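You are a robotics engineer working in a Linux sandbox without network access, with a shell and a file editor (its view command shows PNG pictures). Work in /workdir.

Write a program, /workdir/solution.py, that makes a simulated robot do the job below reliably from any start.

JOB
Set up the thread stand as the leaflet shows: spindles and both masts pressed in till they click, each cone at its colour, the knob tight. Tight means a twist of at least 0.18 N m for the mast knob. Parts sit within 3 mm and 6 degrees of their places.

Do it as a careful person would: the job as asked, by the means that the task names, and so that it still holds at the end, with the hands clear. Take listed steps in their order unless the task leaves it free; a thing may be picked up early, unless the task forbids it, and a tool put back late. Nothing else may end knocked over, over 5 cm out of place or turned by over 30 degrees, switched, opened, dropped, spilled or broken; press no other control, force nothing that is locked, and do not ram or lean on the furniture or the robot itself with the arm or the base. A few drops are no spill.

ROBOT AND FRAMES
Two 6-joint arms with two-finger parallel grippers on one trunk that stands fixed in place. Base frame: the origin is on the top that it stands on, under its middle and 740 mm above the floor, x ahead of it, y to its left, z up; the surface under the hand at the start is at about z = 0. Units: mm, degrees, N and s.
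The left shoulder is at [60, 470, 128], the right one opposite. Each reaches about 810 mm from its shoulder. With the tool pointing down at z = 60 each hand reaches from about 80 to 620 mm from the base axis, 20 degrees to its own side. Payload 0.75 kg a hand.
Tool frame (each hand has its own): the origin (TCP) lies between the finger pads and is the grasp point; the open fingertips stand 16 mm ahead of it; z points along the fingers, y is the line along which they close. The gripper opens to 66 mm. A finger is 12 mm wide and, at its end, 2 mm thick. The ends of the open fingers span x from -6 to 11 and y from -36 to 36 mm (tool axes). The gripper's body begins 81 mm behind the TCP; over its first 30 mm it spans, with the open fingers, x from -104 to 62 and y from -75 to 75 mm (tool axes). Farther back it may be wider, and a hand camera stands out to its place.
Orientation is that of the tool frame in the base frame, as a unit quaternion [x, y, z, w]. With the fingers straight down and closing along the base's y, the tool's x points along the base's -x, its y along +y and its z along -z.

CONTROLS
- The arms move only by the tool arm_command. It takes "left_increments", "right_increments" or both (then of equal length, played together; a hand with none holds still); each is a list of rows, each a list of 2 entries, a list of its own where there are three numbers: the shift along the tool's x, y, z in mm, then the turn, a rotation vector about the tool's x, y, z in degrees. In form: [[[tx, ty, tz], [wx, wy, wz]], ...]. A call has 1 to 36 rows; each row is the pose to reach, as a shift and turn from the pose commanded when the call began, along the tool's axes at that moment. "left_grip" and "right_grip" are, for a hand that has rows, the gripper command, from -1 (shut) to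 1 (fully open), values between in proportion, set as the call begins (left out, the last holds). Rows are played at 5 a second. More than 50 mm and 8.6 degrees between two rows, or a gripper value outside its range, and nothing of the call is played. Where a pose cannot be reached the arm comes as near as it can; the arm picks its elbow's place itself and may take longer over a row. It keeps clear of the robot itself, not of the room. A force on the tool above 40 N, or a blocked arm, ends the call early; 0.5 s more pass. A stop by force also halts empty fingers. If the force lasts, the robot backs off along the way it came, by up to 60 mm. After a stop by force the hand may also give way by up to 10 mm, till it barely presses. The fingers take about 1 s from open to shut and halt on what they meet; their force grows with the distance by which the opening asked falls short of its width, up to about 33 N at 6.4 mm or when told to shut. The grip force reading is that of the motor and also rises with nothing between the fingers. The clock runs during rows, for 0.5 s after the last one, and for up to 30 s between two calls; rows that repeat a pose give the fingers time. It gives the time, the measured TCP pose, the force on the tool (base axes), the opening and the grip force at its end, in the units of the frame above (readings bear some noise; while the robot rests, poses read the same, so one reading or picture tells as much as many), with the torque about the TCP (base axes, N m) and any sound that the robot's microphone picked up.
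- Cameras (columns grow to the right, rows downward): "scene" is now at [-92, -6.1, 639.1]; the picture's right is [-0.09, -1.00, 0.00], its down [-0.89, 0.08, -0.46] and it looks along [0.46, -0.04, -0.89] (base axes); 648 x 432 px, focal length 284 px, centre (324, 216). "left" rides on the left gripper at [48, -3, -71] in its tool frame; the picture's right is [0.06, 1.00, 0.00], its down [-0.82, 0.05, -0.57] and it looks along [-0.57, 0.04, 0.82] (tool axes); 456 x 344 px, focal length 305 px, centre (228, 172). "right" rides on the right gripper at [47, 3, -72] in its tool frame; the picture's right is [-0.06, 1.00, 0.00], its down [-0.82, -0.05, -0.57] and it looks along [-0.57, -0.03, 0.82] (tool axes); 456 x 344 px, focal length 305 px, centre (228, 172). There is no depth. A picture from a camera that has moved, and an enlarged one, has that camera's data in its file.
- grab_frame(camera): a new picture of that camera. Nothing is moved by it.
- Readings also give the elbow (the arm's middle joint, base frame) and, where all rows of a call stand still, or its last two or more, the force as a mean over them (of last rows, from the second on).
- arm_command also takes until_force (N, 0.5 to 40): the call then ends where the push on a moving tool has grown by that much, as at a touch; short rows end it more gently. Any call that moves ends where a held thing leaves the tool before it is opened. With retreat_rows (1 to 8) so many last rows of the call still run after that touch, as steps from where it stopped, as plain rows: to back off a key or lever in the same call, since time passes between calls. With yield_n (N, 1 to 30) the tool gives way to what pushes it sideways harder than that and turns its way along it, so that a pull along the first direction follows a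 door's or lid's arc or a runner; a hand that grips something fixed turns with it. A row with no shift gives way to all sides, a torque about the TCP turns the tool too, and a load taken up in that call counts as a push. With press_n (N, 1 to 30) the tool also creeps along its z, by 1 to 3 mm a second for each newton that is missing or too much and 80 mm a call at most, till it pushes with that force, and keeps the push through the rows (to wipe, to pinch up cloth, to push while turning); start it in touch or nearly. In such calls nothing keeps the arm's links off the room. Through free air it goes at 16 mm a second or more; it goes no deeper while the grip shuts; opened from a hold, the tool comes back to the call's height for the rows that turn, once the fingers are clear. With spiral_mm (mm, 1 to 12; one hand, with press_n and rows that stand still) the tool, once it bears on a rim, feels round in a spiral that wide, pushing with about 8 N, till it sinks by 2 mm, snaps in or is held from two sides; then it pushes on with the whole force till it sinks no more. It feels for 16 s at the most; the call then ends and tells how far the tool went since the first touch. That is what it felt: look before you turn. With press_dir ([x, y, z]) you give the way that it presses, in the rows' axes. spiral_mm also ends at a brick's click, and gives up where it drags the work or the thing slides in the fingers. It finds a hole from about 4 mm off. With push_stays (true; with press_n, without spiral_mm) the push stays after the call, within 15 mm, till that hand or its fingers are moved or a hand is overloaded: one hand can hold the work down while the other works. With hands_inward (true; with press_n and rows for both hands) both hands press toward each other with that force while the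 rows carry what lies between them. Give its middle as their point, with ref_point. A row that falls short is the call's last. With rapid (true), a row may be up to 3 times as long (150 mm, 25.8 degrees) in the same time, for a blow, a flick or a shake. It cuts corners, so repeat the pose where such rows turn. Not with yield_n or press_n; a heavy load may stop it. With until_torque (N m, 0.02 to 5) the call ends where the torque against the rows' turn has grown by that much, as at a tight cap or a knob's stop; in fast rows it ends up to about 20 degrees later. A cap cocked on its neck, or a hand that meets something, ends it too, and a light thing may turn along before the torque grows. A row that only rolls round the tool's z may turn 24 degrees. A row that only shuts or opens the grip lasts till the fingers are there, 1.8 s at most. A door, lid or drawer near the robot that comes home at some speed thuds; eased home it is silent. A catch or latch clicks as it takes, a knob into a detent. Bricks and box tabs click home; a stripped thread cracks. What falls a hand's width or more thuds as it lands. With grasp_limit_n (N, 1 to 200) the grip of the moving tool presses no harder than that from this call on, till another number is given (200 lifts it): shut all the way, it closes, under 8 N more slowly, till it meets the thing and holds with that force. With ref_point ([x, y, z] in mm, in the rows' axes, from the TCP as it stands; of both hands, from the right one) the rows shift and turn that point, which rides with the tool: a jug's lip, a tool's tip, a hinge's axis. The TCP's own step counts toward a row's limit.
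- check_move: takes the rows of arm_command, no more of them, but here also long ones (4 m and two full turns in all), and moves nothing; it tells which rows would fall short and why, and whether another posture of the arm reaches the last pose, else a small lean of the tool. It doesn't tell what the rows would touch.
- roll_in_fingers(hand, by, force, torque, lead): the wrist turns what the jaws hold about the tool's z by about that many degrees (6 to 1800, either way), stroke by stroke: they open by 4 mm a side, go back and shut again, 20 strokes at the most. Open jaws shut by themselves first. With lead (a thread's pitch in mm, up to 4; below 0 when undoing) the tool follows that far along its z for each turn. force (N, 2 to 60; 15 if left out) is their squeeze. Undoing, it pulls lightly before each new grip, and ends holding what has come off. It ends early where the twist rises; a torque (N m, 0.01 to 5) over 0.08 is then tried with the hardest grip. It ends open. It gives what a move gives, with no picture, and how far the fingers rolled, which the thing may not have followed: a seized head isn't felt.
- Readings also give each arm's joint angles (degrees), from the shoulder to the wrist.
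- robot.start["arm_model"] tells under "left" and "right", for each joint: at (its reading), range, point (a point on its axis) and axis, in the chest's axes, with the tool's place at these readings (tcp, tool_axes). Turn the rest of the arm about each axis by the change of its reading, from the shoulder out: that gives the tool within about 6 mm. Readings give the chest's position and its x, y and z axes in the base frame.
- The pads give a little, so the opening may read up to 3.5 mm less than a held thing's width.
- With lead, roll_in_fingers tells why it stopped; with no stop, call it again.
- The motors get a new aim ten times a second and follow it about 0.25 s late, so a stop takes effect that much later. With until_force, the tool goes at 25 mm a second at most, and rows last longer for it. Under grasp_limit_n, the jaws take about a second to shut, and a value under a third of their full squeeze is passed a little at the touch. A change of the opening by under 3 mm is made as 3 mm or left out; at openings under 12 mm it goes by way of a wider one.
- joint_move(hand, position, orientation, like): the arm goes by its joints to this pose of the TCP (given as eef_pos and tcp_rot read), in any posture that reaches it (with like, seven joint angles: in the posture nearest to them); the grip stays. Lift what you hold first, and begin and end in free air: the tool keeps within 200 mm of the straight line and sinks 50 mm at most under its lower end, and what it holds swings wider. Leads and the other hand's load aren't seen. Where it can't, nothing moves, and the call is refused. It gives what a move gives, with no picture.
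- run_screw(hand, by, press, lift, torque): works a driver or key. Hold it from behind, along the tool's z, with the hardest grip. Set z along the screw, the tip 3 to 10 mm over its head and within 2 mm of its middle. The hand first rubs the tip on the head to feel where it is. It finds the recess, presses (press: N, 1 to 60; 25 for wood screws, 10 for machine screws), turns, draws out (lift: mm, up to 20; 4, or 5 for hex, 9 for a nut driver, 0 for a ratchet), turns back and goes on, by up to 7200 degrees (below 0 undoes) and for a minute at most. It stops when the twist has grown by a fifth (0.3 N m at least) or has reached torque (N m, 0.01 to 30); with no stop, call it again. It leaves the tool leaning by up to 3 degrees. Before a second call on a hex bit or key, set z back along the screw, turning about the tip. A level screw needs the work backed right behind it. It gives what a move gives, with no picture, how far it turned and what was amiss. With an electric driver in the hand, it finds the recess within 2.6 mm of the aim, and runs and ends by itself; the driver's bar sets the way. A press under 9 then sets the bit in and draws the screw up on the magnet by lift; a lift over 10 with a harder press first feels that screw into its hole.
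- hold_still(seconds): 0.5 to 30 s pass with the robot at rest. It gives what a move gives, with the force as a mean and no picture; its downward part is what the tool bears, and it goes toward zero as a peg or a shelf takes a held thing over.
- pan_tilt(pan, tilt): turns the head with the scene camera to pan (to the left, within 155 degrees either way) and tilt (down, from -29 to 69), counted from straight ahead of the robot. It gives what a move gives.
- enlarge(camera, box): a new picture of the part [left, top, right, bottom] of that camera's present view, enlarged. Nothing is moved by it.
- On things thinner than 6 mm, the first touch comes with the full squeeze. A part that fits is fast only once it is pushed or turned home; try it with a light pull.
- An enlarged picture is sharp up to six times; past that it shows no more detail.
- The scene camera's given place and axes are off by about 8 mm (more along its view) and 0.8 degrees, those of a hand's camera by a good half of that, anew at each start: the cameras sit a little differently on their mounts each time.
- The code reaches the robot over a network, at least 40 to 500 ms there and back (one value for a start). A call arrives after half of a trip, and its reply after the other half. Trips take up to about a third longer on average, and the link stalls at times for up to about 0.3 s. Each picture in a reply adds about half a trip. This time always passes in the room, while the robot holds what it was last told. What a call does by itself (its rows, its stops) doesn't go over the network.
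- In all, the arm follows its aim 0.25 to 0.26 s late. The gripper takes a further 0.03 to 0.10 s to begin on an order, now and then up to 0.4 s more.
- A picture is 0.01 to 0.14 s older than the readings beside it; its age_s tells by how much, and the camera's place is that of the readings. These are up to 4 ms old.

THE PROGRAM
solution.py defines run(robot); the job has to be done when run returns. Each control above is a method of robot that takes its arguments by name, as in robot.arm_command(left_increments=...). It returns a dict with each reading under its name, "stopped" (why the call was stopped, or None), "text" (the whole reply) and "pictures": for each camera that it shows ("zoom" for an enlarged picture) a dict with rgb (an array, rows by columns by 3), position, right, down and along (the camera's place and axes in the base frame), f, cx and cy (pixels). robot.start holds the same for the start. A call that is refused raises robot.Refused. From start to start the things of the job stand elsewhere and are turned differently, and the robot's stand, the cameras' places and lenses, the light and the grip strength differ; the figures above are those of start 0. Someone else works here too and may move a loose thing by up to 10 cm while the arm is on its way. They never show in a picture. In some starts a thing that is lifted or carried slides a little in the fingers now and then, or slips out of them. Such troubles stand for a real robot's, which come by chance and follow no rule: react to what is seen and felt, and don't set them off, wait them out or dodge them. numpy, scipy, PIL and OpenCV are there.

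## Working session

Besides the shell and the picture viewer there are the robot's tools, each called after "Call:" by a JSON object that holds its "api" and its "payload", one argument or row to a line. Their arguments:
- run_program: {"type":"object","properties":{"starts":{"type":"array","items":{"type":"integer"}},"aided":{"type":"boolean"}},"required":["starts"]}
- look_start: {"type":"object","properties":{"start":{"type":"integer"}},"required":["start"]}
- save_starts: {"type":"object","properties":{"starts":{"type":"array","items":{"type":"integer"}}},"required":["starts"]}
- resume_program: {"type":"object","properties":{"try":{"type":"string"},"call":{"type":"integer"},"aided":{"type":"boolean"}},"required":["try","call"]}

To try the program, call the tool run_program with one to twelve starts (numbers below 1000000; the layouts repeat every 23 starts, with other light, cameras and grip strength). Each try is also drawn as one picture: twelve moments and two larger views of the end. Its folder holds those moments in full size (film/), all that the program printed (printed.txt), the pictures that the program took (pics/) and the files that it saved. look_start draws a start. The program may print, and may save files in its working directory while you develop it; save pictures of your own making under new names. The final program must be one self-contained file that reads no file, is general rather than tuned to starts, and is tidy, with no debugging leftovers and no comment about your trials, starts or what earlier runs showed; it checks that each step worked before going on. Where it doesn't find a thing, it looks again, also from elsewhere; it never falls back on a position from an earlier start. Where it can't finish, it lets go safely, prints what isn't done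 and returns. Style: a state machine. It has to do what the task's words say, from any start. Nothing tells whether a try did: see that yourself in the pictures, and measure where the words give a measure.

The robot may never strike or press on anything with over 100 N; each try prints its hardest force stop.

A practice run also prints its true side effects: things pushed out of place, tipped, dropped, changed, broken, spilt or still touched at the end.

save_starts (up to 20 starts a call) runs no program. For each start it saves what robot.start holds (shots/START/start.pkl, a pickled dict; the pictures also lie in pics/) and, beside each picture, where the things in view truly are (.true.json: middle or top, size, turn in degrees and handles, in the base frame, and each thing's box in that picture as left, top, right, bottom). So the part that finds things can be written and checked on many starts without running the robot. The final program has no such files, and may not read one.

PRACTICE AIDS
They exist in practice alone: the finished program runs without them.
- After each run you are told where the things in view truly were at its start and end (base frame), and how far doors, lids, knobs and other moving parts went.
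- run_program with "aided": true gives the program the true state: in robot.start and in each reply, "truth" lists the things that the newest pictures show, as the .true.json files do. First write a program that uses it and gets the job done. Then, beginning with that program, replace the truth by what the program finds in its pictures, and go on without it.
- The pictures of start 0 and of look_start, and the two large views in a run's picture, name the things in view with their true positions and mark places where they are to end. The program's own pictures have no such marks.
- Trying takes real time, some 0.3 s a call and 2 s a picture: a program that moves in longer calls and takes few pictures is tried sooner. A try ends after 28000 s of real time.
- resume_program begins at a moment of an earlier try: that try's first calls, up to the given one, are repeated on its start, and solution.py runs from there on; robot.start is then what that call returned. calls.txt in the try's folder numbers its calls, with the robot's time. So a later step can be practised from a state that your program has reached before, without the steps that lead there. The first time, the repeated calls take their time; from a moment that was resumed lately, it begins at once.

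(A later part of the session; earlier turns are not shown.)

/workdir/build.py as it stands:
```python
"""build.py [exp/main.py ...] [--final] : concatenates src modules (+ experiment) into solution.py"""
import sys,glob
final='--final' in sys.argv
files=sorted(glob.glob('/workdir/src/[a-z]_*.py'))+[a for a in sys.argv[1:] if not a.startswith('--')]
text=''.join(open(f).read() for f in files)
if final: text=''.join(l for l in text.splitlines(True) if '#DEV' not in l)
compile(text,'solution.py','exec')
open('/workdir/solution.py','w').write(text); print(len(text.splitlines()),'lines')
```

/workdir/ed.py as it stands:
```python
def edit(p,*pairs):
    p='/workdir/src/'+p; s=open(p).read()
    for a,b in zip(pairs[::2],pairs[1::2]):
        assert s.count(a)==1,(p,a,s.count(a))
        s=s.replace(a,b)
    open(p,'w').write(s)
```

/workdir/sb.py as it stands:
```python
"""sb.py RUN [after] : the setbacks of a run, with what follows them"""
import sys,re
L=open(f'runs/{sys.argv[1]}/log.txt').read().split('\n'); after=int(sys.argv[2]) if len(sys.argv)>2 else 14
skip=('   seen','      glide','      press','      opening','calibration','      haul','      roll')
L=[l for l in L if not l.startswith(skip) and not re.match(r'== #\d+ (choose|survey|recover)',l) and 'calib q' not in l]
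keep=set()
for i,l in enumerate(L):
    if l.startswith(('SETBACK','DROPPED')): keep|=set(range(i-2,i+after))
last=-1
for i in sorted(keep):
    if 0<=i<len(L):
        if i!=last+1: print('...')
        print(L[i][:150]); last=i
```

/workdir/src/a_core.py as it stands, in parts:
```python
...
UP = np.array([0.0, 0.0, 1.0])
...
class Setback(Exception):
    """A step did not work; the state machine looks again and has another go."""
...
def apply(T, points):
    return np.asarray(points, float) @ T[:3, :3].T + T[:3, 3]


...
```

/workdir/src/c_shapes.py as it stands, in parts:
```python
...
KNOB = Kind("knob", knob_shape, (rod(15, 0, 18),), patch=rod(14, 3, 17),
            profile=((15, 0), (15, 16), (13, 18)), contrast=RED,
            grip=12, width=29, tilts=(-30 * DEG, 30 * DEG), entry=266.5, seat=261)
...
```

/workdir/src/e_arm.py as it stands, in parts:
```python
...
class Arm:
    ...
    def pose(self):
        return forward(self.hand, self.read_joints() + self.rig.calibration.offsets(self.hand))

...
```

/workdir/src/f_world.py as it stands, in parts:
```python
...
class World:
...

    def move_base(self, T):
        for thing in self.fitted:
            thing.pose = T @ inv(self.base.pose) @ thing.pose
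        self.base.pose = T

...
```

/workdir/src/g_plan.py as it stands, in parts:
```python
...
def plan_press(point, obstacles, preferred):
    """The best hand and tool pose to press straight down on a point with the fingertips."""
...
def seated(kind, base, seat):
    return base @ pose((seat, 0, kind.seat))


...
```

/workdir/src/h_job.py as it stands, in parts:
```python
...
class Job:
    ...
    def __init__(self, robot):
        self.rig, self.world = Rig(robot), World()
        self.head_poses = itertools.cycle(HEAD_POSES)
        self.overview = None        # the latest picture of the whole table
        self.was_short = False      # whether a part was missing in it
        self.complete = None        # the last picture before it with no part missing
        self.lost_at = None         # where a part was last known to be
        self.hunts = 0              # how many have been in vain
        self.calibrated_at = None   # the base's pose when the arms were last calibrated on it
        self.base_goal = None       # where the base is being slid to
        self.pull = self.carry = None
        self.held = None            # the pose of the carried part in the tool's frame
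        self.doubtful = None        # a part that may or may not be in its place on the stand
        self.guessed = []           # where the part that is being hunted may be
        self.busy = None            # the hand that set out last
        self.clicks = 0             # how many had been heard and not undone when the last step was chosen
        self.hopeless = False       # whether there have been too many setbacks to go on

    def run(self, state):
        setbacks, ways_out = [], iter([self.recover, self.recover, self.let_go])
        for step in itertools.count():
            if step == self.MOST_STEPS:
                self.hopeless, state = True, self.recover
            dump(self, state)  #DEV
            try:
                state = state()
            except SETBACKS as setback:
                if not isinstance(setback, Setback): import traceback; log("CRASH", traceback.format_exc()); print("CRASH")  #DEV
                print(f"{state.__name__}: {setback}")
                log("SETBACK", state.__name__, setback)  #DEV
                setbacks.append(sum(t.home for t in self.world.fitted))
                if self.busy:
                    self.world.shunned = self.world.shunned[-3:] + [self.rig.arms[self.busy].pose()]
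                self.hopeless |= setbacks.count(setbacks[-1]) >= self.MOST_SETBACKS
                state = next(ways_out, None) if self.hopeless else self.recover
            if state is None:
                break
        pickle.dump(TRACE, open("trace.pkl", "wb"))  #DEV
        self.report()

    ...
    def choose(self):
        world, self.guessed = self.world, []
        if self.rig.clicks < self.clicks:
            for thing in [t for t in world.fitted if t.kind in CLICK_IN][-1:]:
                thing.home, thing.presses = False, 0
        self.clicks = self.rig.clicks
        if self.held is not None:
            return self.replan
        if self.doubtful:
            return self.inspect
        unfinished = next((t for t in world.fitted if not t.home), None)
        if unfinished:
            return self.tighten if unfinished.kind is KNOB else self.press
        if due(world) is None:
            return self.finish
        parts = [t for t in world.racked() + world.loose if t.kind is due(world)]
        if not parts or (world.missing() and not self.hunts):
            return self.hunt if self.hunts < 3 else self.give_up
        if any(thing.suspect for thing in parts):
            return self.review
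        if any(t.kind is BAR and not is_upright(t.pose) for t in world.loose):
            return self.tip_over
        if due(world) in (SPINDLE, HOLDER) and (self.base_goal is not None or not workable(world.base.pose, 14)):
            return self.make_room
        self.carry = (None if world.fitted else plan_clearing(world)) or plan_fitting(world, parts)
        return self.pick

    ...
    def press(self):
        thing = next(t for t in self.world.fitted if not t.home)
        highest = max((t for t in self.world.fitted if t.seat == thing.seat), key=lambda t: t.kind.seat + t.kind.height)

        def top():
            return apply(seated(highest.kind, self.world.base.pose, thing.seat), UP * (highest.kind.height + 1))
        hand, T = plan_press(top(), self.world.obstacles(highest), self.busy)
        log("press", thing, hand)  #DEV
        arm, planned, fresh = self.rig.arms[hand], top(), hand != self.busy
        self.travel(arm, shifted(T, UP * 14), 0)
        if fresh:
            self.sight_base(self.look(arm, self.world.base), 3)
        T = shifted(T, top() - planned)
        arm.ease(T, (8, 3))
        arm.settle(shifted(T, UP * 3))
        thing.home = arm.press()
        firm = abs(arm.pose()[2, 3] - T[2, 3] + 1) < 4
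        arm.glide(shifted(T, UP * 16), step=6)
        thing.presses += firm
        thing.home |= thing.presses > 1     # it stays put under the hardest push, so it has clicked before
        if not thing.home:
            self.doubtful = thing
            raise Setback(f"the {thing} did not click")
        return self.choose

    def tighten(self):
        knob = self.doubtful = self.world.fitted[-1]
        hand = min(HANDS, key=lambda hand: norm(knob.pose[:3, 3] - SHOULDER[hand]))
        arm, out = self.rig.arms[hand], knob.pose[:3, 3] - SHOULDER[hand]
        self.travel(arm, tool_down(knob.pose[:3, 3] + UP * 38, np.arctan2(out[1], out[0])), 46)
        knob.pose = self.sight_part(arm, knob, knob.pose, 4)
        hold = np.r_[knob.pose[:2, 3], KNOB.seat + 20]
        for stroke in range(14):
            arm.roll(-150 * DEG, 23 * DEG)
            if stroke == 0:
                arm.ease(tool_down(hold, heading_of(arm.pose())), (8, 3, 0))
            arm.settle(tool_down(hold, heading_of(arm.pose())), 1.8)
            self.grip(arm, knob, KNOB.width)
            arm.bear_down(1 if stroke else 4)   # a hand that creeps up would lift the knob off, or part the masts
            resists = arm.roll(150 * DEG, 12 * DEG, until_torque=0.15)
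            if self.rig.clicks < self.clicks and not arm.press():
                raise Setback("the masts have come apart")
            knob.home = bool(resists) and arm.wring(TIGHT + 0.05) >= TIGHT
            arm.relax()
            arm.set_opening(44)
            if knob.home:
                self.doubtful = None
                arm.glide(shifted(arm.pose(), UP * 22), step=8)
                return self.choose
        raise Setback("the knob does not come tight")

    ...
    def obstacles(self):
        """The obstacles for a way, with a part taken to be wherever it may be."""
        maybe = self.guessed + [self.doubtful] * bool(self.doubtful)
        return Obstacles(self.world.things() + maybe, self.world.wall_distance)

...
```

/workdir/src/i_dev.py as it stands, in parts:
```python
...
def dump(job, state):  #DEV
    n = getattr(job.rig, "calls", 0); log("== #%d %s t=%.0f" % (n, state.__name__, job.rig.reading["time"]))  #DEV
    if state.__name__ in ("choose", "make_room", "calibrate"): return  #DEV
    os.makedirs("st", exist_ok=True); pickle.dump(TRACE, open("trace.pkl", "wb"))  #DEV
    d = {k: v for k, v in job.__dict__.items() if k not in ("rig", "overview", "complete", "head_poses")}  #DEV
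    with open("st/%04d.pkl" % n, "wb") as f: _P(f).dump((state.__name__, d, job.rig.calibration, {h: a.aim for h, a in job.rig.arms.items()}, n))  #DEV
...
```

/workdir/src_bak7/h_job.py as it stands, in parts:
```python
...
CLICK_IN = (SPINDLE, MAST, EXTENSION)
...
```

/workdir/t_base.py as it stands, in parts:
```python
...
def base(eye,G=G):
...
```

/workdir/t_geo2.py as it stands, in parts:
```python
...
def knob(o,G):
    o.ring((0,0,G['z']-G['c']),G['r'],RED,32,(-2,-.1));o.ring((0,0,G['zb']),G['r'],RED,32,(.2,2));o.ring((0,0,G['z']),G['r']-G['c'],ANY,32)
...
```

```bash
cd /workdir && rm -f resume.pkl && python3 - <<'EOF'
from ed import edit
edit('h_job.py',
'''        self.clicks = 0             # how many had been heard and not undone when the last step was chosen
''','',
'''        if self.rig.clicks < self.clicks:
            for thing in [t for t in world.fitted if t.kind in CLICK_IN][-1:]:
                thing.home, thing.presses = False, 0
        self.clicks = self.rig.clicks
''','',
'''            dump(self, state)  #DEV
            try:
''','''            dump(self, state)  #DEV
            clicks = self.rig.clicks
            try:
''',
'''            if state is None:
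                break
''','''            if self.rig.clicks < clicks:
                self.world.undo_click()
            if state is None:
                break
''',
'''        highest = max((t for t in self.world.fitted if t.seat == thing.seat), key=lambda t: t.kind.seat + t.kind.height)

        def top():
            return apply(seated(highest.kind, self.world.base.pose, thing.seat), UP * (highest.kind.height + 1))
        hand, T = plan_press(top(), self.world.obstacles(highest), self.busy)
''','''
        def top():
            return apply(seated(thing.kind, self.world.base.pose, thing.seat), UP * (thing.kind.height + 1))
        hand, T = plan_press(top(), self.world.obstacles(thing), self.busy)
''',
'''        hold = np.r_[knob.pose[:2, 3], KNOB.seat + 20]
''','''        hold, clicks = np.r_[knob.pose[:2, 3], KNOB.seat + 20], self.rig.clicks
''',
'''            if self.rig.clicks < self.clicks and not arm.press():
                raise Setback("the masts have come apart")
''','''            if self.rig.clicks < clicks:
                self.hopeless = True    # they cannot be pressed together through the knob
                raise Setback("the masts have come apart")
''')
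edit('f_world.py','''    def move_base(self, T):
''','''    def undo_click(self):
        """Books the last part that was clicked in as loose again."""
        for thing in [t for t in self.fitted if t.kind in CLICK_IN][-1:]:
            thing.home, thing.presses = False, 0

    def move_base(self, T):
''')
EOF
python3 build.py && python3 -c "import solution" && grep -n "def tighten" -A30 src/h_job.py
```

```text
2747 lines
310:    def tighten(self):
311-        knob = self.doubtful = self.world.fitted[-1]
312-        hand = min(HANDS, key=lambda hand: norm(knob.pose[:3, 3] - SHOULDER[hand]))
313-        arm, out = self.rig.arms[hand], knob.pose[:3, 3] - SHOULDER[hand]
314-        self.travel(arm, tool_down(knob.pose[:3, 3] + UP * 38, np.arctan2(out[1], out[0])), 46)
315-        knob.pose = self.sight_part(arm, knob, knob.pose, 4)
316-        hold, clicks = np.r_[knob.pose[:2, 3], KNOB.seat + 20], self.rig.clicks
317-        for stroke in range(14):
318-            arm.roll(-150 * DEG, 23 * DEG)
319-            if stroke == 0:
320-                arm.ease(tool_down(hold, heading_of(arm.pose())), (8, 3, 0))
321-            arm.settle(tool_down(hold, heading_of(arm.pose())), 1.8)
322-            self.grip(arm, knob, KNOB.width)
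323-            arm.bear_down(1 if stroke else 4)   # a hand that creeps up would lift the knob off, or part the masts
324-            resists = arm.roll(150 * DEG, 12 * DEG, until_torque=0.15)
325-            if self.rig.clicks < clicks:
326-                self.hopeless = True    # they cannot be pressed together through the knob
327-                raise Setback("the masts have come apart")
328-            knob.home = bool(resists) and arm.wring(TIGHT + 0.05) >= TIGHT
329-            arm.relax()
330-            arm.set_opening(44)
331-            if knob.home:
332-                self.doubtful = None
333-                arm.glide(shifted(arm.pose(), UP * 22), step=8)
334-                return self.choose
335-        raise Setback("the knob does not come tight")
336-
337-    def recover(self):
338-        """Draws the busy hand out of trouble; it keeps a part that it still holds."""
339-        if self.busy is None:
340-            return self.finish if self.hopeless else self.survey
```

Call:
{"api": "run_program", "payload": {
  "starts": [176,177,178,179,180,181,182,183,184,185,186,187]
}}

```text
start 176: the program ran to its end; ended at 1113 s after 597 calls; force stops 0; side effects: none; picture: runs/064_start176/film.png
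truly, at the start (base frame, mm): thread stand base middle [350.0, 52.0, 20.0], turned -90.0 degrees; cone holder middle [560.0, -91.0, 16.0], turned -152.0 degrees; overlock cone middle [347.0, 336.0, 48.0], turned -83.0 degrees; cone holder middle [331.0, -212.0, 16.0], turned 44.0 degrees; overlock cone middle [191.0, 249.0, 48.0], turned -32.0 degrees; cone holder middle [22.0, -218.0, 16.0], turned 47.0 degrees; overlock cone middle [257.0, 348.0, 48.0], turned -163.0 degrees; cone holder middle [315.0, -481.0, 16.0], turned -147.0 degrees; overlock cone middle [238.0, 511.0, 48.0], turned 124.0 degrees; thread guide bar middle [149.0, 34.0, 7.0], turned -66.0 degrees; spindle middle [410.0, -197.0, 59.0], turned -88.0 degrees; spindle middle [412.0, -235.0, 59.0], turned -88.0 degrees; spindle middle [413.0, -273.0, 59.0], turned -88.0 degrees; spindle middle [415.0, -311.0, 59.0], turned -88.0 degrees; lower mast middle [416.0, -351.0, 83.0], turned -88.0 degrees; mast extension middle [359.0, -339.0, 58.0], turned -57.0 degrees
truly, at the end (base frame, mm): thread stand base middle [180.0, -47.0, 20.0], turned -131.0 degrees; overlock cone middle [279.0, 61.0, 75.0], turned -124.0 degrees; overlock cone middle [224.0, -4.0, 75.0], turned -43.0 degrees; cone holder middle [223.0, -4.0, 39.0], turned 5.0 degrees; overlock cone middle [144.0, -93.0, 75.0], turned -141.0 degrees; overlock cone middle [87.0, -160.0, 75.0], turned -83.0 degrees; thread guide bar middle [183.0, -49.0, 248.0], turned -131.0 degrees; spindle middle [278.0, 60.0, 56.0], turned -118.0 degrees; lower mast middle [183.0, -49.0, 90.0], turned -41.0 degrees; mast extension middle [183.0, -49.0, 209.0], turned -41.0 degrees; mast knob middle [183.0, -49.0, 264.0], turned -82.0 degrees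; spindle block middle [413.0, -275.0, 13.0], turned -88.0 degrees; leaflet middle [620.0, 221.0, 133.0], turned -103.0 degrees
haul: the right arm was stopped: stopped in row 4 (right hand): the held thing left the tool; the commanded pose is now the measured one
The thread stand is set up.

start 177: the program ran to its end; ended at 1233 s after 590 calls; force stops 0; side effects: none; picture: runs/064_start177/film.png
truly, at the start (base frame, mm): thread stand base middle [329.0, 25.0, 20.0], turned -99.0 degrees; cone holder middle [123.0, -28.0, 16.0], turned 155.0 degrees; overlock cone middle [309.0, 311.0, 48.0], turned 180.0 degrees; cone holder middle [524.0, -375.0, 16.0], turned 86.0 degrees; overlock cone middle [102.0, 177.0, 48.0], turned 177.0 degrees; cone holder middle [111.0, 76.0, 16.0], turned 150.0 degrees; overlock cone middle [402.0, 341.0, 48.0], turned 86.0 degrees; cone holder middle [462.0, -228.0, 16.0], turned -84.0 degrees; overlock cone middle [134.0, 278.0, 48.0], turned -164.0 degrees; thread guide bar middle [223.0, 19.0, 7.0], turned -91.0 degrees; spindle middle [350.0, -225.0, 59.0], turned -94.0 degrees; spindle middle [348.0, -263.0, 59.0], turned -94.0 degrees; spindle middle [345.0, -301.0, 59.0], turned -94.0 degrees; spindle middle [343.0, -338.0, 59.0], turned -94.0 degrees; lower mast middle [340.0, -378.0, 83.0], turned -94.0 degrees; mast extension middle [274.0, -252.0, 58.0], turned -58.0 degrees
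truly, at the end (base frame, mm): thread stand base middle [224.0, -78.0, 20.0], turned -119.0 degrees; overlock cone middle [297.0, 48.0, 75.0], turned 151.0 degrees; overlock cone middle [256.0, -28.0, 75.0], turned -167.0 degrees; cone holder middle [255.0, -27.0, 39.0], turned 136.0 degrees; overlock cone middle [199.0, -134.0, 75.0], turned -56.0 degrees; overlock cone middle [158.0, -208.0, 75.0], turned -88.0 degrees; thread guide bar middle [227.0, -80.0, 248.0], turned 61.0 degrees; spindle middle [296.0, 48.0, 56.0], turned -118.0 degrees; lower mast middle [227.0, -80.0, 90.0], turned -29.0 degrees; mast extension middle [227.0, -80.0, 209.0], turned -29.0 degrees; mast knob middle [227.0, -80.0, 264.0], turned 47.0 degrees; spindle block middle [343.0, -304.0, 13.0], turned -93.0 degrees; leaflet middle [596.0, 257.0, 133.0], turned -97.0 degrees
haul: the right arm was stopped: stopped in row 4 (right hand): the held thing left the tool; the commanded pose is now the measured one
place: the left arm was stopped: stopped in row 6 (left hand): the held thing left the tool; the commanded pose is now the measured one
The thread stand is set up.

start 178: the program ran to its end; ended at 1175 s after 602 calls; force stops 0; side effects: none; picture: runs/064_start178/film.png
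truly, at the start (base frame, mm): thread stand base middle [340.0, 28.0, 20.0], turned -88.0 degrees; cone holder middle [84.0, -248.0, 16.0], turned 55.0 degrees; overlock cone middle [404.0, 321.0, 48.0], turned -75.0 degrees; cone holder middle [475.0, -333.0, 16.0], turned -117.0 degrees; overlock cone middle [194.0, 303.0, 48.0], turned 71.0 degrees; cone holder middle [486.0, -10.0, 16.0], turned -83.0 degrees; overlock cone middle [299.0, 293.0, 48.0], turned -79.0 degrees; cone holder middle [219.0, -406.0, 16.0], turned -21.0 degrees; thread guide bar middle [141.0, 89.0, 7.0], turned -74.0 degrees; spindle middle [387.0, -202.0, 59.0], turned -92.0 degrees; spindle middle [386.0, -240.0, 59.0], turned -92.0 degrees; spindle middle [385.0, -278.0, 59.0], turned -92.0 degrees; spindle middle [384.0, -316.0, 59.0], turned -92.0 degrees; lower mast middle [383.0, -356.0, 83.0], turned -92.0 degrees; mast extension middle [343.0, -409.0, 58.0], turned -99.0 degrees; mast knob middle [389.0, -457.0, 9.0], turned -12.0 degrees
truly, at the end (base frame, mm): thread stand base middle [272.0, -124.0, 20.0], turned -91.0 degrees; cone holder middle [278.0, 21.0, 39.0], turned 38.0 degrees; overlock cone middle [278.0, 22.0, 75.0], turned -121.0 degrees; cone holder middle [274.0, -269.0, 39.0], turned -133.0 degrees; overlock cone middle [276.0, -65.0, 75.0], turned 145.0 degrees; overlock cone middle [277.0, -184.0, 75.0], turned -50.0 degrees; cone holder middle [275.0, -184.0, 39.0], turned -114.0 degrees; overlock cone middle [275.0, -269.0, 75.0], turned 136.0 degrees; thread guide bar middle [276.0, -124.0, 248.0], turned -91.0 degrees; spindle middle [278.0, 21.0, 56.0], turned -31.0 degrees; lower mast middle [276.0, -124.0, 90.0], turned -91.0 degrees; mast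 extension middle [276.0, -124.0, 209.0], turned -91.0 degrees; mast knob middle [276.0, -124.0, 264.0], turned 23.0 degrees; spindle block middle [384.0, -281.0, 13.0], turned -91.0 degrees; leaflet middle [613.0, 378.0, 133.0], turned -100.0 degrees
The thread stand is set up.

start 179: the program ran to its end; ended at 1304 s after 629 calls; force stops 0; side effects: none; picture: runs/064_start179/film.png
truly, at the start (base frame, mm): thread stand base middle [527.0, 12.0, 20.0], turned 177.0 degrees; cone holder middle [529.0, -198.0, 16.0], turned -85.0 degrees; overlock cone middle [440.0, 313.0, 48.0], turned -169.0 degrees; cone holder middle [164.0, -302.0, 16.0], turned 126.0 degrees; overlock cone middle [293.0, 301.0, 48.0], turned -55.0 degrees; cone holder middle [524.0, -402.0, 16.0], turned 131.0 degrees; cone holder middle [321.0, -410.0, 16.0], turned -106.0 degrees; overlock cone middle [287.0, 481.0, 48.0], turned 96.0 degrees; thread guide bar middle [320.0, -136.0, 7.0], turned -178.0 degrees; spindle middle [390.0, -229.0, 59.0], turned -85.0 degrees; spindle middle [393.0, -266.0, 59.0], turned -85.0 degrees; spindle middle [397.0, -304.0, 59.0], turned -85.0 degrees; spindle middle [400.0, -342.0, 59.0], turned -85.0 degrees; lower mast middle [404.0, -382.0, 83.0], turned -85.0 degrees; mast extension middle [326.0, -337.0, 58.0], turned -63.0 degrees; mast knob middle [218.0, -411.0, 9.0], turned -112.0 degrees
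truly, at the end (base frame, mm): thread stand base middle [181.0, -66.0, 20.0], turned -143.0 degrees; overlock cone middle [301.0, 19.0, 75.0], turned 153.0 degrees; cone holder middle [299.0, 19.0, 39.0], turned 27.0 degrees; overlock cone middle [231.0, -33.0, 75.0], turned -93.0 degrees; overlock cone middle [137.0, -105.0, 75.0], turned -18.0 degrees; cone holder middle [231.0, -32.0, 39.0], turned -55.0 degrees; overlock cone middle [68.0, -154.0, 75.0], turned -93.0 degrees; thread guide bar middle [184.0, -69.0, 248.0], turned -143.0 degrees; lower mast middle [184.0, -68.0, 90.0], turned -53.0 degrees; mast extension middle [184.0, -68.0, 209.0], turned -53.0 degrees; mast knob middle [184.0, -68.0, 264.0], turned 72.0 degrees; spindle block middle [397.0, -306.0, 13.0], turned -84.0 degrees; leaflet middle [617.0, 349.0, 133.0], turned -85.0 degrees
haul: the right arm was stopped: stopped in row 4 (right hand): the held thing left the tool; the commanded pose is now the measured one
The thread stand is set up.

start 180: the program ran to its end; ended at 1216 s after 569 calls; force stops 0; side effects: none; picture: runs/064_start180/film.png
truly, at the start (base frame, mm): thread stand base middle [523.0, 18.0, 20.0], turned 5.0 degrees; cone holder middle [143.0, -228.0, 16.0], turned -28.0 degrees; overlock cone middle [350.0, 232.0, 48.0], turned -101.0 degrees; cone holder middle [532.0, -106.0, 16.0], turned 24.0 degrees; overlock cone middle [240.0, 254.0, 48.0], turned -72.0 degrees; cone holder middle [350.0, -147.0, 16.0], turned 155.0 degrees; overlock cone middle [374.0, 398.0, 48.0], turned 20.0 degrees; cone holder middle [354.0, -362.0, 16.0], turned 91.0 degrees; overlock cone middle [202.0, 466.0, 48.0], turned -111.0 degrees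; thread guide bar middle [181.0, 55.0, 7.0], turned -122.0 degrees; spindle middle [516.0, -189.0, 59.0], turned -79.0 degrees; spindle middle [523.0, -226.0, 59.0], turned -79.0 degrees; spindle middle [531.0, -263.0, 59.0], turned -79.0 degrees; spindle middle [538.0, -300.0, 59.0], turned -79.0 degrees; lower mast middle [546.0, -340.0, 83.0], turned -79.0 degrees; mast extension middle [443.0, -275.0, 58.0], turned -87.0 degrees
truly, at the end (base frame, mm): thread stand base middle [236.0, -92.0, 20.0], turned 17.0 degrees; cone holder middle [293.0, -71.0, 39.0], turned -40.0 degrees; overlock cone middle [97.0, -131.0, 75.0], turned -145.0 degrees; overlock cone middle [179.0, -105.0, 75.0], turned -70.0 degrees; cone holder middle [375.0, -46.0, 39.0], turned 21.0 degrees; overlock cone middle [294.0, -72.0, 75.0], turned -38.0 degrees; overlock cone middle [375.0, -46.0, 75.0], turned 41.0 degrees; thread guide bar middle [236.0, -88.0, 248.0], turned 18.0 degrees; lower mast middle [235.0, -88.0, 90.0], turned 17.0 degrees; mast extension middle [235.0, -88.0, 209.0], turned -72.0 degrees; mast knob middle [235.0, -88.0, 264.0], turned -168.0 degrees; leaflet middle [605.0, 381.0, 133.0], turned -72.0 degrees; spindle block middle [533.0, -265.0, 13.0], turned -78.0 degrees
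The thread stand is set up.

start 181: the program ran to its end; ended at 1201 s after 636 calls; force stops 0; side effects: none; picture: runs/064_start181/film.png
truly, at the start (base frame, mm): thread stand base middle [348.0, 42.0, 20.0], turned -87.0 degrees; cone holder middle [125.0, -71.0, 16.0], turned 176.0 degrees; overlock cone middle [326.0, 345.0, 48.0], turned -165.0 degrees; cone holder middle [103.0, -273.0, 16.0], turned 153.0 degrees; overlock cone middle [97.0, 269.0, 48.0], turned -166.0 degrees; cone holder middle [184.0, -159.0, 16.0], turned 77.0 degrees; overlock cone middle [355.0, 450.0, 48.0], turned 91.0 degrees; cone holder middle [512.0, -84.0, 16.0], turned 157.0 degrees; overlock cone middle [259.0, 480.0, 48.0], turned 4.0 degrees; thread guide bar middle [232.0, 60.0, 7.0], turned -89.0 degrees; spindle middle [398.0, -214.0, 59.0], turned -55.0 degrees; spindle middle [419.0, -245.0, 59.0], turned -55.0 degrees; spindle middle [441.0, -277.0, 59.0], turned -55.0 degrees; spindle middle [463.0, -308.0, 59.0], turned -55.0 degrees; lower mast middle [486.0, -341.0, 83.0], turned -55.0 degrees; mast extension middle [268.0, -294.0, 58.0], turned -87.0 degrees
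truly, at the end (base frame, mm): thread stand base middle [235.0, -67.0, 20.0], turned -84.0 degrees; overlock cone middle [222.0, 76.0, 75.0], turned 156.0 degrees; cone holder middle [245.0, -127.0, 39.0], turned 54.0 degrees; overlock cone middle [230.0, -7.0, 75.0], turned -114.0 degrees; overlock cone middle [245.0, -128.0, 75.0], turned -22.0 degrees; cone holder middle [255.0, -211.0, 39.0], turned 90.0 degrees; overlock cone middle [255.0, -212.0, 75.0], turned -109.0 degrees; thread guide bar middle [239.0, -66.0, 248.0], turned -84.0 degrees; spindle middle [222.0, 78.0, 56.0], turned 33.0 degrees; lower mast middle [238.0, -67.0, 90.0], turned 6.0 degrees; mast extension middle [238.0, -67.0, 209.0], turned -84.0 degrees; mast knob middle [238.0, -67.0, 264.0], turned -158.0 degrees; spindle block middle [439.0, -281.0, 13.0], turned -55.0 degrees; leaflet middle [621.0, 340.0, 133.0], turned -75.0 degrees
pick: the right arm was stopped: stopped in row 10 (right hand): the held thing left the tool; the commanded pose is now the measured one
The thread stand is set up.

start 182: the program ran to its end; ended at 1293 s after 684 calls; force stops 0; side effects: none; picture: runs/064_start182/film.png
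truly, at the start (base frame, mm): thread stand base middle [337.0, 19.0, 20.0], turned -95.0 degrees; cone holder middle [541.0, -21.0, 16.0], turned 67.0 degrees; overlock cone middle [413.0, 276.0, 48.0], turned 179.0 degrees; cone holder middle [101.0, -99.0, 16.0], turned -73.0 degrees; overlock cone middle [327.0, 301.0, 48.0], turned 72.0 degrees; cone holder middle [463.0, 29.0, 16.0], turned 75.0 degrees; overlock cone middle [403.0, 487.0, 48.0], turned 56.0 degrees; cone holder middle [366.0, -344.0, 16.0], turned -54.0 degrees; overlock cone middle [266.0, 491.0, 48.0], turned 101.0 degrees; thread guide bar middle [227.0, 33.0, 7.0], turned -90.0 degrees; spindle middle [584.0, -137.0, 59.0], turned -122.0 degrees; spindle middle [563.0, -169.0, 59.0], turned -122.0 degrees; spindle middle [543.0, -201.0, 59.0], turned -122.0 degrees; spindle middle [523.0, -234.0, 59.0], turned -122.0 degrees; lower mast middle [502.0, -268.0, 83.0], turned -122.0 degrees; mast extension middle [426.0, -248.0, 58.0], turned -62.0 degrees
truly, at the end (base frame, mm): thread stand base middle [307.0, -113.0, 20.0], turned -93.0 degrees; cone holder middle [303.0, -258.0, 39.0], turned 33.0 degrees; overlock cone middle [319.0, 30.0, 75.0], turned 146.0 degrees; overlock cone middle [314.0, -55.0, 75.0], turned 39.0 degrees; overlock cone middle [308.0, -175.0, 75.0], turned -52.0 degrees; overlock cone middle [304.0, -258.0, 75.0], turned -36.0 degrees; thread guide bar middle [310.0, -113.0, 248.0], turned -93.0 degrees; lower mast middle [310.0, -114.0, 90.0], turned -93.0 degrees; mast extension middle [310.0, -114.0, 209.0], turned -93.0 degrees; mast knob middle [310.0, -114.0, 264.0], turned 12.0 degrees; leaflet middle [629.0, 367.0, 133.0], turned -77.0 degrees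; spindle block middle [542.0, -203.0, 13.0], turned -122.0 degrees
pick: the right arm was stopped: stopped in row 7 (right hand): the held thing left the tool; the commanded pose is now the measured one
pick: the spindle is not where it was
pick: the fingers did not get hold of the cone holder
place: the right arm was stopped: stopped in row 6 (right hand): the held thing left the tool; the commanded pose is now the measured one
The thread stand is set up.

start 183: the program ran to its end; ended at 1069 s after 568 calls; force stops 0; side effects: none; picture: runs/064_start183/film.png
truly, at the start (base frame, mm): thread stand base middle [357.0, 36.0, 20.0], turned -96.0 degrees; cone holder middle [481.0, -36.0, 16.0], turned -12.0 degrees; overlock cone middle [433.0, 313.0, 48.0], turned -38.0 degrees; cone holder middle [161.0, -330.0, 16.0], turned -1.0 degrees; overlock cone middle [168.0, 290.0, 48.0], turned 119.0 degrees; cone holder middle [161.0, -179.0, 16.0], turned 166.0 degrees; overlock cone middle [328.0, 300.0, 48.0], turned 93.0 degrees; cone holder middle [504.0, -339.0, 16.0], turned -119.0 degrees; overlock cone middle [187.0, 408.0, 48.0], turned 140.0 degrees; thread guide bar middle [228.0, 73.0, 7.0], turned -100.0 degrees; spindle middle [382.0, -229.0, 59.0], turned -84.0 degrees; spindle middle [386.0, -267.0, 59.0], turned -84.0 degrees; spindle middle [390.0, -305.0, 59.0], turned -84.0 degrees; spindle middle [395.0, -343.0, 59.0], turned -84.0 degrees; lower mast middle [399.0, -382.0, 83.0], turned -84.0 degrees; mast extension middle [248.0, -232.0, 58.0], turned -116.0 degrees
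truly, at the end (base frame, mm): thread stand base middle [287.0, -119.0, 20.0], turned -109.0 degrees; cone holder middle [310.0, -64.0, 39.0], turned -59.0 degrees; overlock cone middle [337.0, 17.0, 75.0], turned -71.0 degrees; cone holder middle [271.0, -177.0, 39.0], turned 7.0 degrees; overlock cone middle [309.0, -64.0, 75.0], turned -153.0 degrees; overlock cone middle [270.0, -178.0, 75.0], turned 105.0 degrees; overlock cone middle [245.0, -259.0, 75.0], turned 136.0 degrees; thread guide bar middle [290.0, -120.0, 248.0], turned -108.0 degrees; spindle middle [244.0, -257.0, 56.0], turned -48.0 degrees; lower mast middle [290.0, -120.0, 90.0], turned -19.0 degrees; mast extension middle [290.0, -120.0, 209.0], turned -108.0 degrees; mast knob middle [290.0, -120.0, 264.0], turned 129.0 degrees; spindle block middle [389.0, -308.0, 13.0], turned -83.0 degrees; leaflet middle [638.0, 233.0, 133.0], turned -79.0 degrees
pick: the cone holder is not where it was
The thread stand is set up.

start 184: the program ran to its end; ended at 1188 s after 530 calls; force stops 0; side effects: none; picture: runs/064_start184/film.png
truly, at the start (base frame, mm): thread stand base middle [294.0, -5.0, 20.0], turned -90.0 degrees; cone holder middle [444.0, -402.0, 16.0], turned 111.0 degrees; overlock cone middle [271.0, 283.0, 48.0], turned -175.0 degrees; cone holder middle [156.0, -182.0, 16.0], turned -148.0 degrees; overlock cone middle [40.0, 164.0, 48.0], turned -158.0 degrees; cone holder middle [509.0, -138.0, 16.0], turned 128.0 degrees; overlock cone middle [347.0, 401.0, 48.0], turned -19.0 degrees; cone holder middle [261.0, -520.0, 16.0], turned 113.0 degrees; overlock cone middle [163.0, 339.0, 48.0], turned -9.0 degrees; thread guide bar middle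 [175.0, 41.0, 7.0], turned 85.0 degrees; spindle middle [370.0, -265.0, 59.0], turned -100.0 degrees; spindle middle [363.0, -302.0, 59.0], turned -100.0 degrees; spindle middle [356.0, -340.0, 59.0], turned -100.0 degrees; spindle middle [349.0, -377.0, 59.0], turned -100.0 degrees; lower mast middle [342.0, -416.0, 83.0], turned -100.0 degrees; mast extension middle [240.0, -306.0, 58.0], turned -77.0 degrees
truly, at the end (base frame, mm): thread stand base middle [261.0, -76.0, 20.0], turned -100.0 degrees; overlock cone middle [290.0, 65.0, 75.0], turned 161.0 degrees; overlock cone middle [275.0, -17.0, 75.0], turned -63.0 degrees; overlock cone middle [255.0, -136.0, 75.0], turned -148.0 degrees; cone holder middle [240.0, -220.0, 39.0], turned 134.0 degrees; overlock cone middle [241.0, -221.0, 75.0], turned -139.0 degrees; thread guide bar middle [265.0, -76.0, 248.0], turned 80.0 degrees; spindle middle [289.0, 67.0, 56.0], turned -114.0 degrees; lower mast middle [265.0, -76.0, 90.0], turned -10.0 degrees; mast extension middle [265.0, -76.0, 209.0], turned -100.0 degrees; mast knob middle [265.0, -76.0, 264.0], turned -42.0 degrees; spindle block middle [355.0, -342.0, 13.0], turned -100.0 degrees; leaflet middle [576.0, 204.0, 133.0], turned -80.0 degrees
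The thread stand is set up.

start 185: the program ran to its end; ended at 1247 s after 630 calls; force stops 0; side effects: none; picture: runs/064_start185/film.png
truly, at the start (base frame, mm): thread stand base middle [430.0, 27.0, 20.0], turned -5.0 degrees; cone holder middle [549.0, -408.0, 16.0], turned 143.0 degrees; overlock cone middle [242.0, 154.0, 48.0], turned 76.0 degrees; cone holder middle [180.0, -302.0, 16.0], turned 70.0 degrees; overlock cone middle [118.0, 193.0, 48.0], turned 169.0 degrees; cone holder middle [323.0, -495.0, 16.0], turned 118.0 degrees; overlock cone middle [389.0, 362.0, 48.0], turned -151.0 degrees; cone holder middle [506.0, -292.0, 16.0], turned 53.0 degrees; overlock cone middle [239.0, 420.0, 48.0], turned 155.0 degrees; thread guide bar middle [293.0, -71.0, 7.0], turned 178.0 degrees; spindle middle [389.0, -192.0, 59.0], turned -89.0 degrees; spindle middle [390.0, -230.0, 59.0], turned -89.0 degrees; spindle middle [390.0, -268.0, 59.0], turned -89.0 degrees; spindle middle [391.0, -306.0, 59.0], turned -89.0 degrees; lower mast middle [392.0, -346.0, 83.0], turned -89.0 degrees; mast extension middle [311.0, -284.0, 58.0], turned -72.0 degrees
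truly, at the end (base frame, mm): thread stand base middle [234.0, -95.0, 20.0], turned 17.0 degrees; overlock cone middle [96.0, -134.0, 75.0], turned 19.0 degrees; cone holder middle [371.0, -49.0, 39.0], turned 74.0 degrees; overlock cone middle [176.0, -110.0, 75.0], turned -143.0 degrees; overlock cone middle [292.0, -75.0, 75.0], turned 167.0 degrees; cone holder middle [291.0, -74.0, 39.0], turned 87.0 degrees; overlock cone middle [372.0, -49.0, 75.0], turned -11.0 degrees; thread guide bar middle [233.0, -92.0, 248.0], turned -163.0 degrees; lower mast middle [233.0, -92.0, 90.0], turned -73.0 degrees; mast extension middle [233.0, -92.0, 209.0], turned -73.0 degrees; mast knob middle [233.0, -92.0, 264.0], turned -59.0 degrees; spindle block middle [390.0, -271.0, 13.0], turned -89.0 degrees; leaflet middle [606.0, 346.0, 133.0], turned -99.0 degrees
haul: the left arm was stopped: stopped in row 4 (left hand): the held thing left the tool; the commanded pose is now the measured one
pick: the right arm was stopped: stopped in row 10 (right hand): the held thing left the tool; the commanded pose is now the measured one
place: the left arm was stopped: stopped in row 13 (left hand): the held thing left the tool; the commanded pose is now the measured one
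The thread stand is set up.

start 186: the program ran to its end; ended at 1392 s after 723 calls; force stops 0; side effects: mast knob on the floor; picture: runs/064_start186/film.png
truly, at the start (base frame, mm): thread stand base middle [343.0, 31.0, 20.0], turned -91.0 degrees; cone holder middle [392.0, -355.0, 16.0], turned -105.0 degrees; overlock cone middle [385.0, 315.0, 48.0], turned -83.0 degrees; cone holder middle [458.0, -460.0, 16.0], turned 153.0 degrees; overlock cone middle [291.0, 288.0, 48.0], turned -74.0 degrees; cone holder middle [484.0, 6.0, 16.0], turned -91.0 degrees; overlock cone middle [387.0, 406.0, 48.0], turned 93.0 degrees; cone holder middle [240.0, -169.0, 16.0], turned 98.0 degrees; overlock cone middle [297.0, 487.0, 48.0], turned 175.0 degrees; thread guide bar middle [170.0, 85.0, 7.0], turned -59.0 degrees; spindle middle [480.0, -203.0, 59.0], turned -78.0 degrees; spindle middle [488.0, -240.0, 59.0], turned -78.0 degrees; spindle middle [495.0, -277.0, 59.0], turned -78.0 degrees; spindle middle [503.0, -314.0, 59.0], turned -78.0 degrees; lower mast middle [511.0, -354.0, 83.0], turned -78.0 degrees; mast extension middle [309.0, -390.0, 58.0], turned -106.0 degrees
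truly, at the end (base frame, mm): thread stand base middle [329.0, -123.0, 20.0], turned -80.0 degrees; cone holder middle [343.0, -182.0, 39.0], turned -140.0 degrees; overlock cone middle [307.0, 18.0, 75.0], turned -149.0 degrees; cone holder middle [357.0, -265.0, 39.0], turned -168.0 degrees; overlock cone middle [323.0, -65.0, 75.0], turned -67.0 degrees; cone holder middle [322.0, -64.0, 39.0], turned -126.0 degrees; overlock cone middle [344.0, -183.0, 75.0], turned 152.0 degrees; overlock cone middle [356.0, -264.0, 75.0], turned 35.0 degrees; thread guide bar middle [332.0, -123.0, 248.0], turned -80.0 degrees; lower mast middle [332.0, -123.0, 90.0], turned -80.0 degrees; mast extension middle [332.0, -123.0, 209.0], turned -80.0 degrees; leaflet middle [591.0, 269.0, 133.0], turned -96.0 degrees; spindle block middle [495.0, -280.0, 13.0], turned -78.0 degrees
place: the right arm was stopped: stopped in row 5 (right hand): the held thing left the tool; the commanded pose is now the measured one
place: the left arm was stopped: stopped in row 5 (left hand): the held thing left the tool; the commanded pose is now the measured one
place: the left arm was stopped: stopped in row 16 (left hand): the held thing left the tool; the commanded pose is now the measured one
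place: the left arm was stopped: stopped in row 6 (left hand): the held thing left the tool; the commanded pose is now the measured one
place: the right arm was stopped: stopped in row 17 (right hand): the held thing left the tool; the commanded pose is now the measured one
inspect: the knob is not in its place
hunt: the knob is nowhere to be seen
hunt: the knob is nowhere to be seen
hunt: the knob is nowhere to be seen
Not done: 1 x knob

start 187: the program ran to its end; ended at 1163 s after 579 calls; force stops 0; side effects: none; picture: runs/064_start187/film.png
truly, at the start (base frame, mm): thread stand base middle [294.0, -5.0, 20.0], turned -90.0 degrees; cone holder middle [502.0, -167.0, 16.0], turned -117.0 degrees; overlock cone middle [341.0, 274.0, 48.0], turned -106.0 degrees; cone holder middle [11.0, -195.0, 16.0], turned 80.0 degrees; overlock cone middle [98.0, 224.0, 48.0], turned 128.0 degrees; cone holder middle [262.0, -267.0, 16.0], turned 111.0 degrees; overlock cone middle [302.0, 418.0, 48.0], turned -13.0 degrees; cone holder middle [274.0, -519.0, 16.0], turned -41.0 degrees; overlock cone middle [65.0, 329.0, 48.0], turned -64.0 degrees; thread guide bar middle [107.0, 0.0, 7.0], turned 97.0 degrees; spindle middle [361.0, -294.0, 59.0], turned -70.0 degrees; spindle middle [374.0, -329.0, 59.0], turned -70.0 degrees; spindle middle [387.0, -365.0, 59.0], turned -70.0 degrees; spindle middle [400.0, -401.0, 59.0], turned -70.0 degrees; lower mast middle [414.0, -438.0, 83.0], turned -70.0 degrees; mast extension middle [303.0, -424.0, 58.0], turned -121.0 degrees
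truly, at the end (base frame, mm): thread stand base middle [235.0, -89.0, 20.0], turned -70.0 degrees; overlock cone middle [190.0, 48.0, 75.0], turned -146.0 degrees; overlock cone middle [219.0, -31.0, 75.0], turned 57.0 degrees; overlock cone middle [258.0, -145.0, 75.0], turned -152.0 degrees; cone holder middle [288.0, -224.0, 39.0], turned 9.0 degrees; overlock cone middle [288.0, -224.0, 75.0], turned -41.0 degrees; thread guide bar middle [238.0, -87.0, 248.0], turned 110.0 degrees; spindle middle [189.0, 49.0, 56.0], turned -25.0 degrees; lower mast middle [238.0, -87.0, 90.0], turned 20.0 degrees; mast extension middle [238.0, -87.0, 209.0], turned -70.0 degrees; mast knob middle [238.0, -87.0, 264.0], turned 161.0 degrees; spindle block middle [386.0, -367.0, 13.0], turned -69.0 degrees; leaflet middle [585.0, 222.0, 133.0], turned -78.0 degrees
pick: the cone holder is not where it was
The thread stand is set up.
```

```bash
cd /workdir && n=$(grep -n "^pick knob" runs/064_start186/log.txt | head -1 | cut -d: -f1); sed -n "$n,$((n+32))p" runs/064_start186/log.txt | cut -c1-220; python3 sb.py 064 | cut -c1-200 | head -60
```

```text
pick knob [ 149.52 -234.88    0.  ] lean 0 to 0.0 [ 330.52 -123.19  261.  ] lean 0 right tilt 10 10 cost 0.6
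   #556 knob q=0.79 n=52 d [ 0.2  0.9 -0.1 -0.  -0.   0. ] at [ 148.9 -235.5   -0.1]
      glide [ 0.   -0.38  0.02] [-0.1  0.2  0.2] z 30.0 [1.0, -0.7, 1.8]
   #558 knob q=0.90 n=59 d [-0.2  0.1 -0.  -0.  -0.   0. ] at [ 149.  -235.7   -0.2]
      glide [0.71 0.49 0.77] [-0.  0.  0.] z 25.1 [-0.7, 0.2, 0.8]
      glide [-0.12 -0.26 -0.25] [-0.1  0.1  0.1] z 21.1 [0.7, -0.6, 2.0]
      opening 0 28.9 32.7
      held [-0.67 -0.31  0.75 -0.    0.11  0.02]
      glide [ 0.26 -0.02  0.63] [ 0.4 -0.3 -0.5] z 40.4 [0.2, 0.1, -3.4]
== #562 place t=1068
      #563 arm_command ['heard: thud', 'stopped in row 17 (right hand): the held thing left the tool; the commanded pose is now the measured one']
SETBACK place the right arm was stopped: stopped in row 17 (right hand): the held thing left the tool; the commanded pose is now the measured one
== #563 recover t=1072
      #564 arm_command ['heard: thud']
      opening 30 30.0 0.0
== #565 survey t=1076
   seen guide bar black []
   seen cone orange []
   seen cone teal []
   seen cone purple []
   seen cone yellow []
   seen cone holder black []
   seen knob red []
   seen mast extension black []
   seen spindle None []
   seen lower mast None []
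== #572 choose t=1082
== #572 inspect t=1082
   #574 placed_knob q=0.08 n=6 d [ 0.3 -0.4 -0.1  0.   0.   0. ] at [ 330.2 -123.5  260.9]
   #576 placed_knob q=0.24 n=16 d [ 3.6 -2.6 -0.6  0.1 -0.  -0. ] at [ 328.6 -127.2  260.4]
SETBACK inspect the knob is not in its place
== #576 recover t=1092
      opening 66 66.1 0.0Traceback (most recent call last):
  File "/workdir/sb.py", line 3, in <module>
    L=open(f'runs/{sys.argv[1]}/log.txt').read().split('\n'); after=int(sys.argv[2]) if len(sys.argv)>2 else 14
      ~~~~^^^^^^^^^^^^^^^^^^^^^^^^^^^^^^^
FileNotFoundError: [Errno 2] No such file or directory: 'runs/064/log.txt'
```

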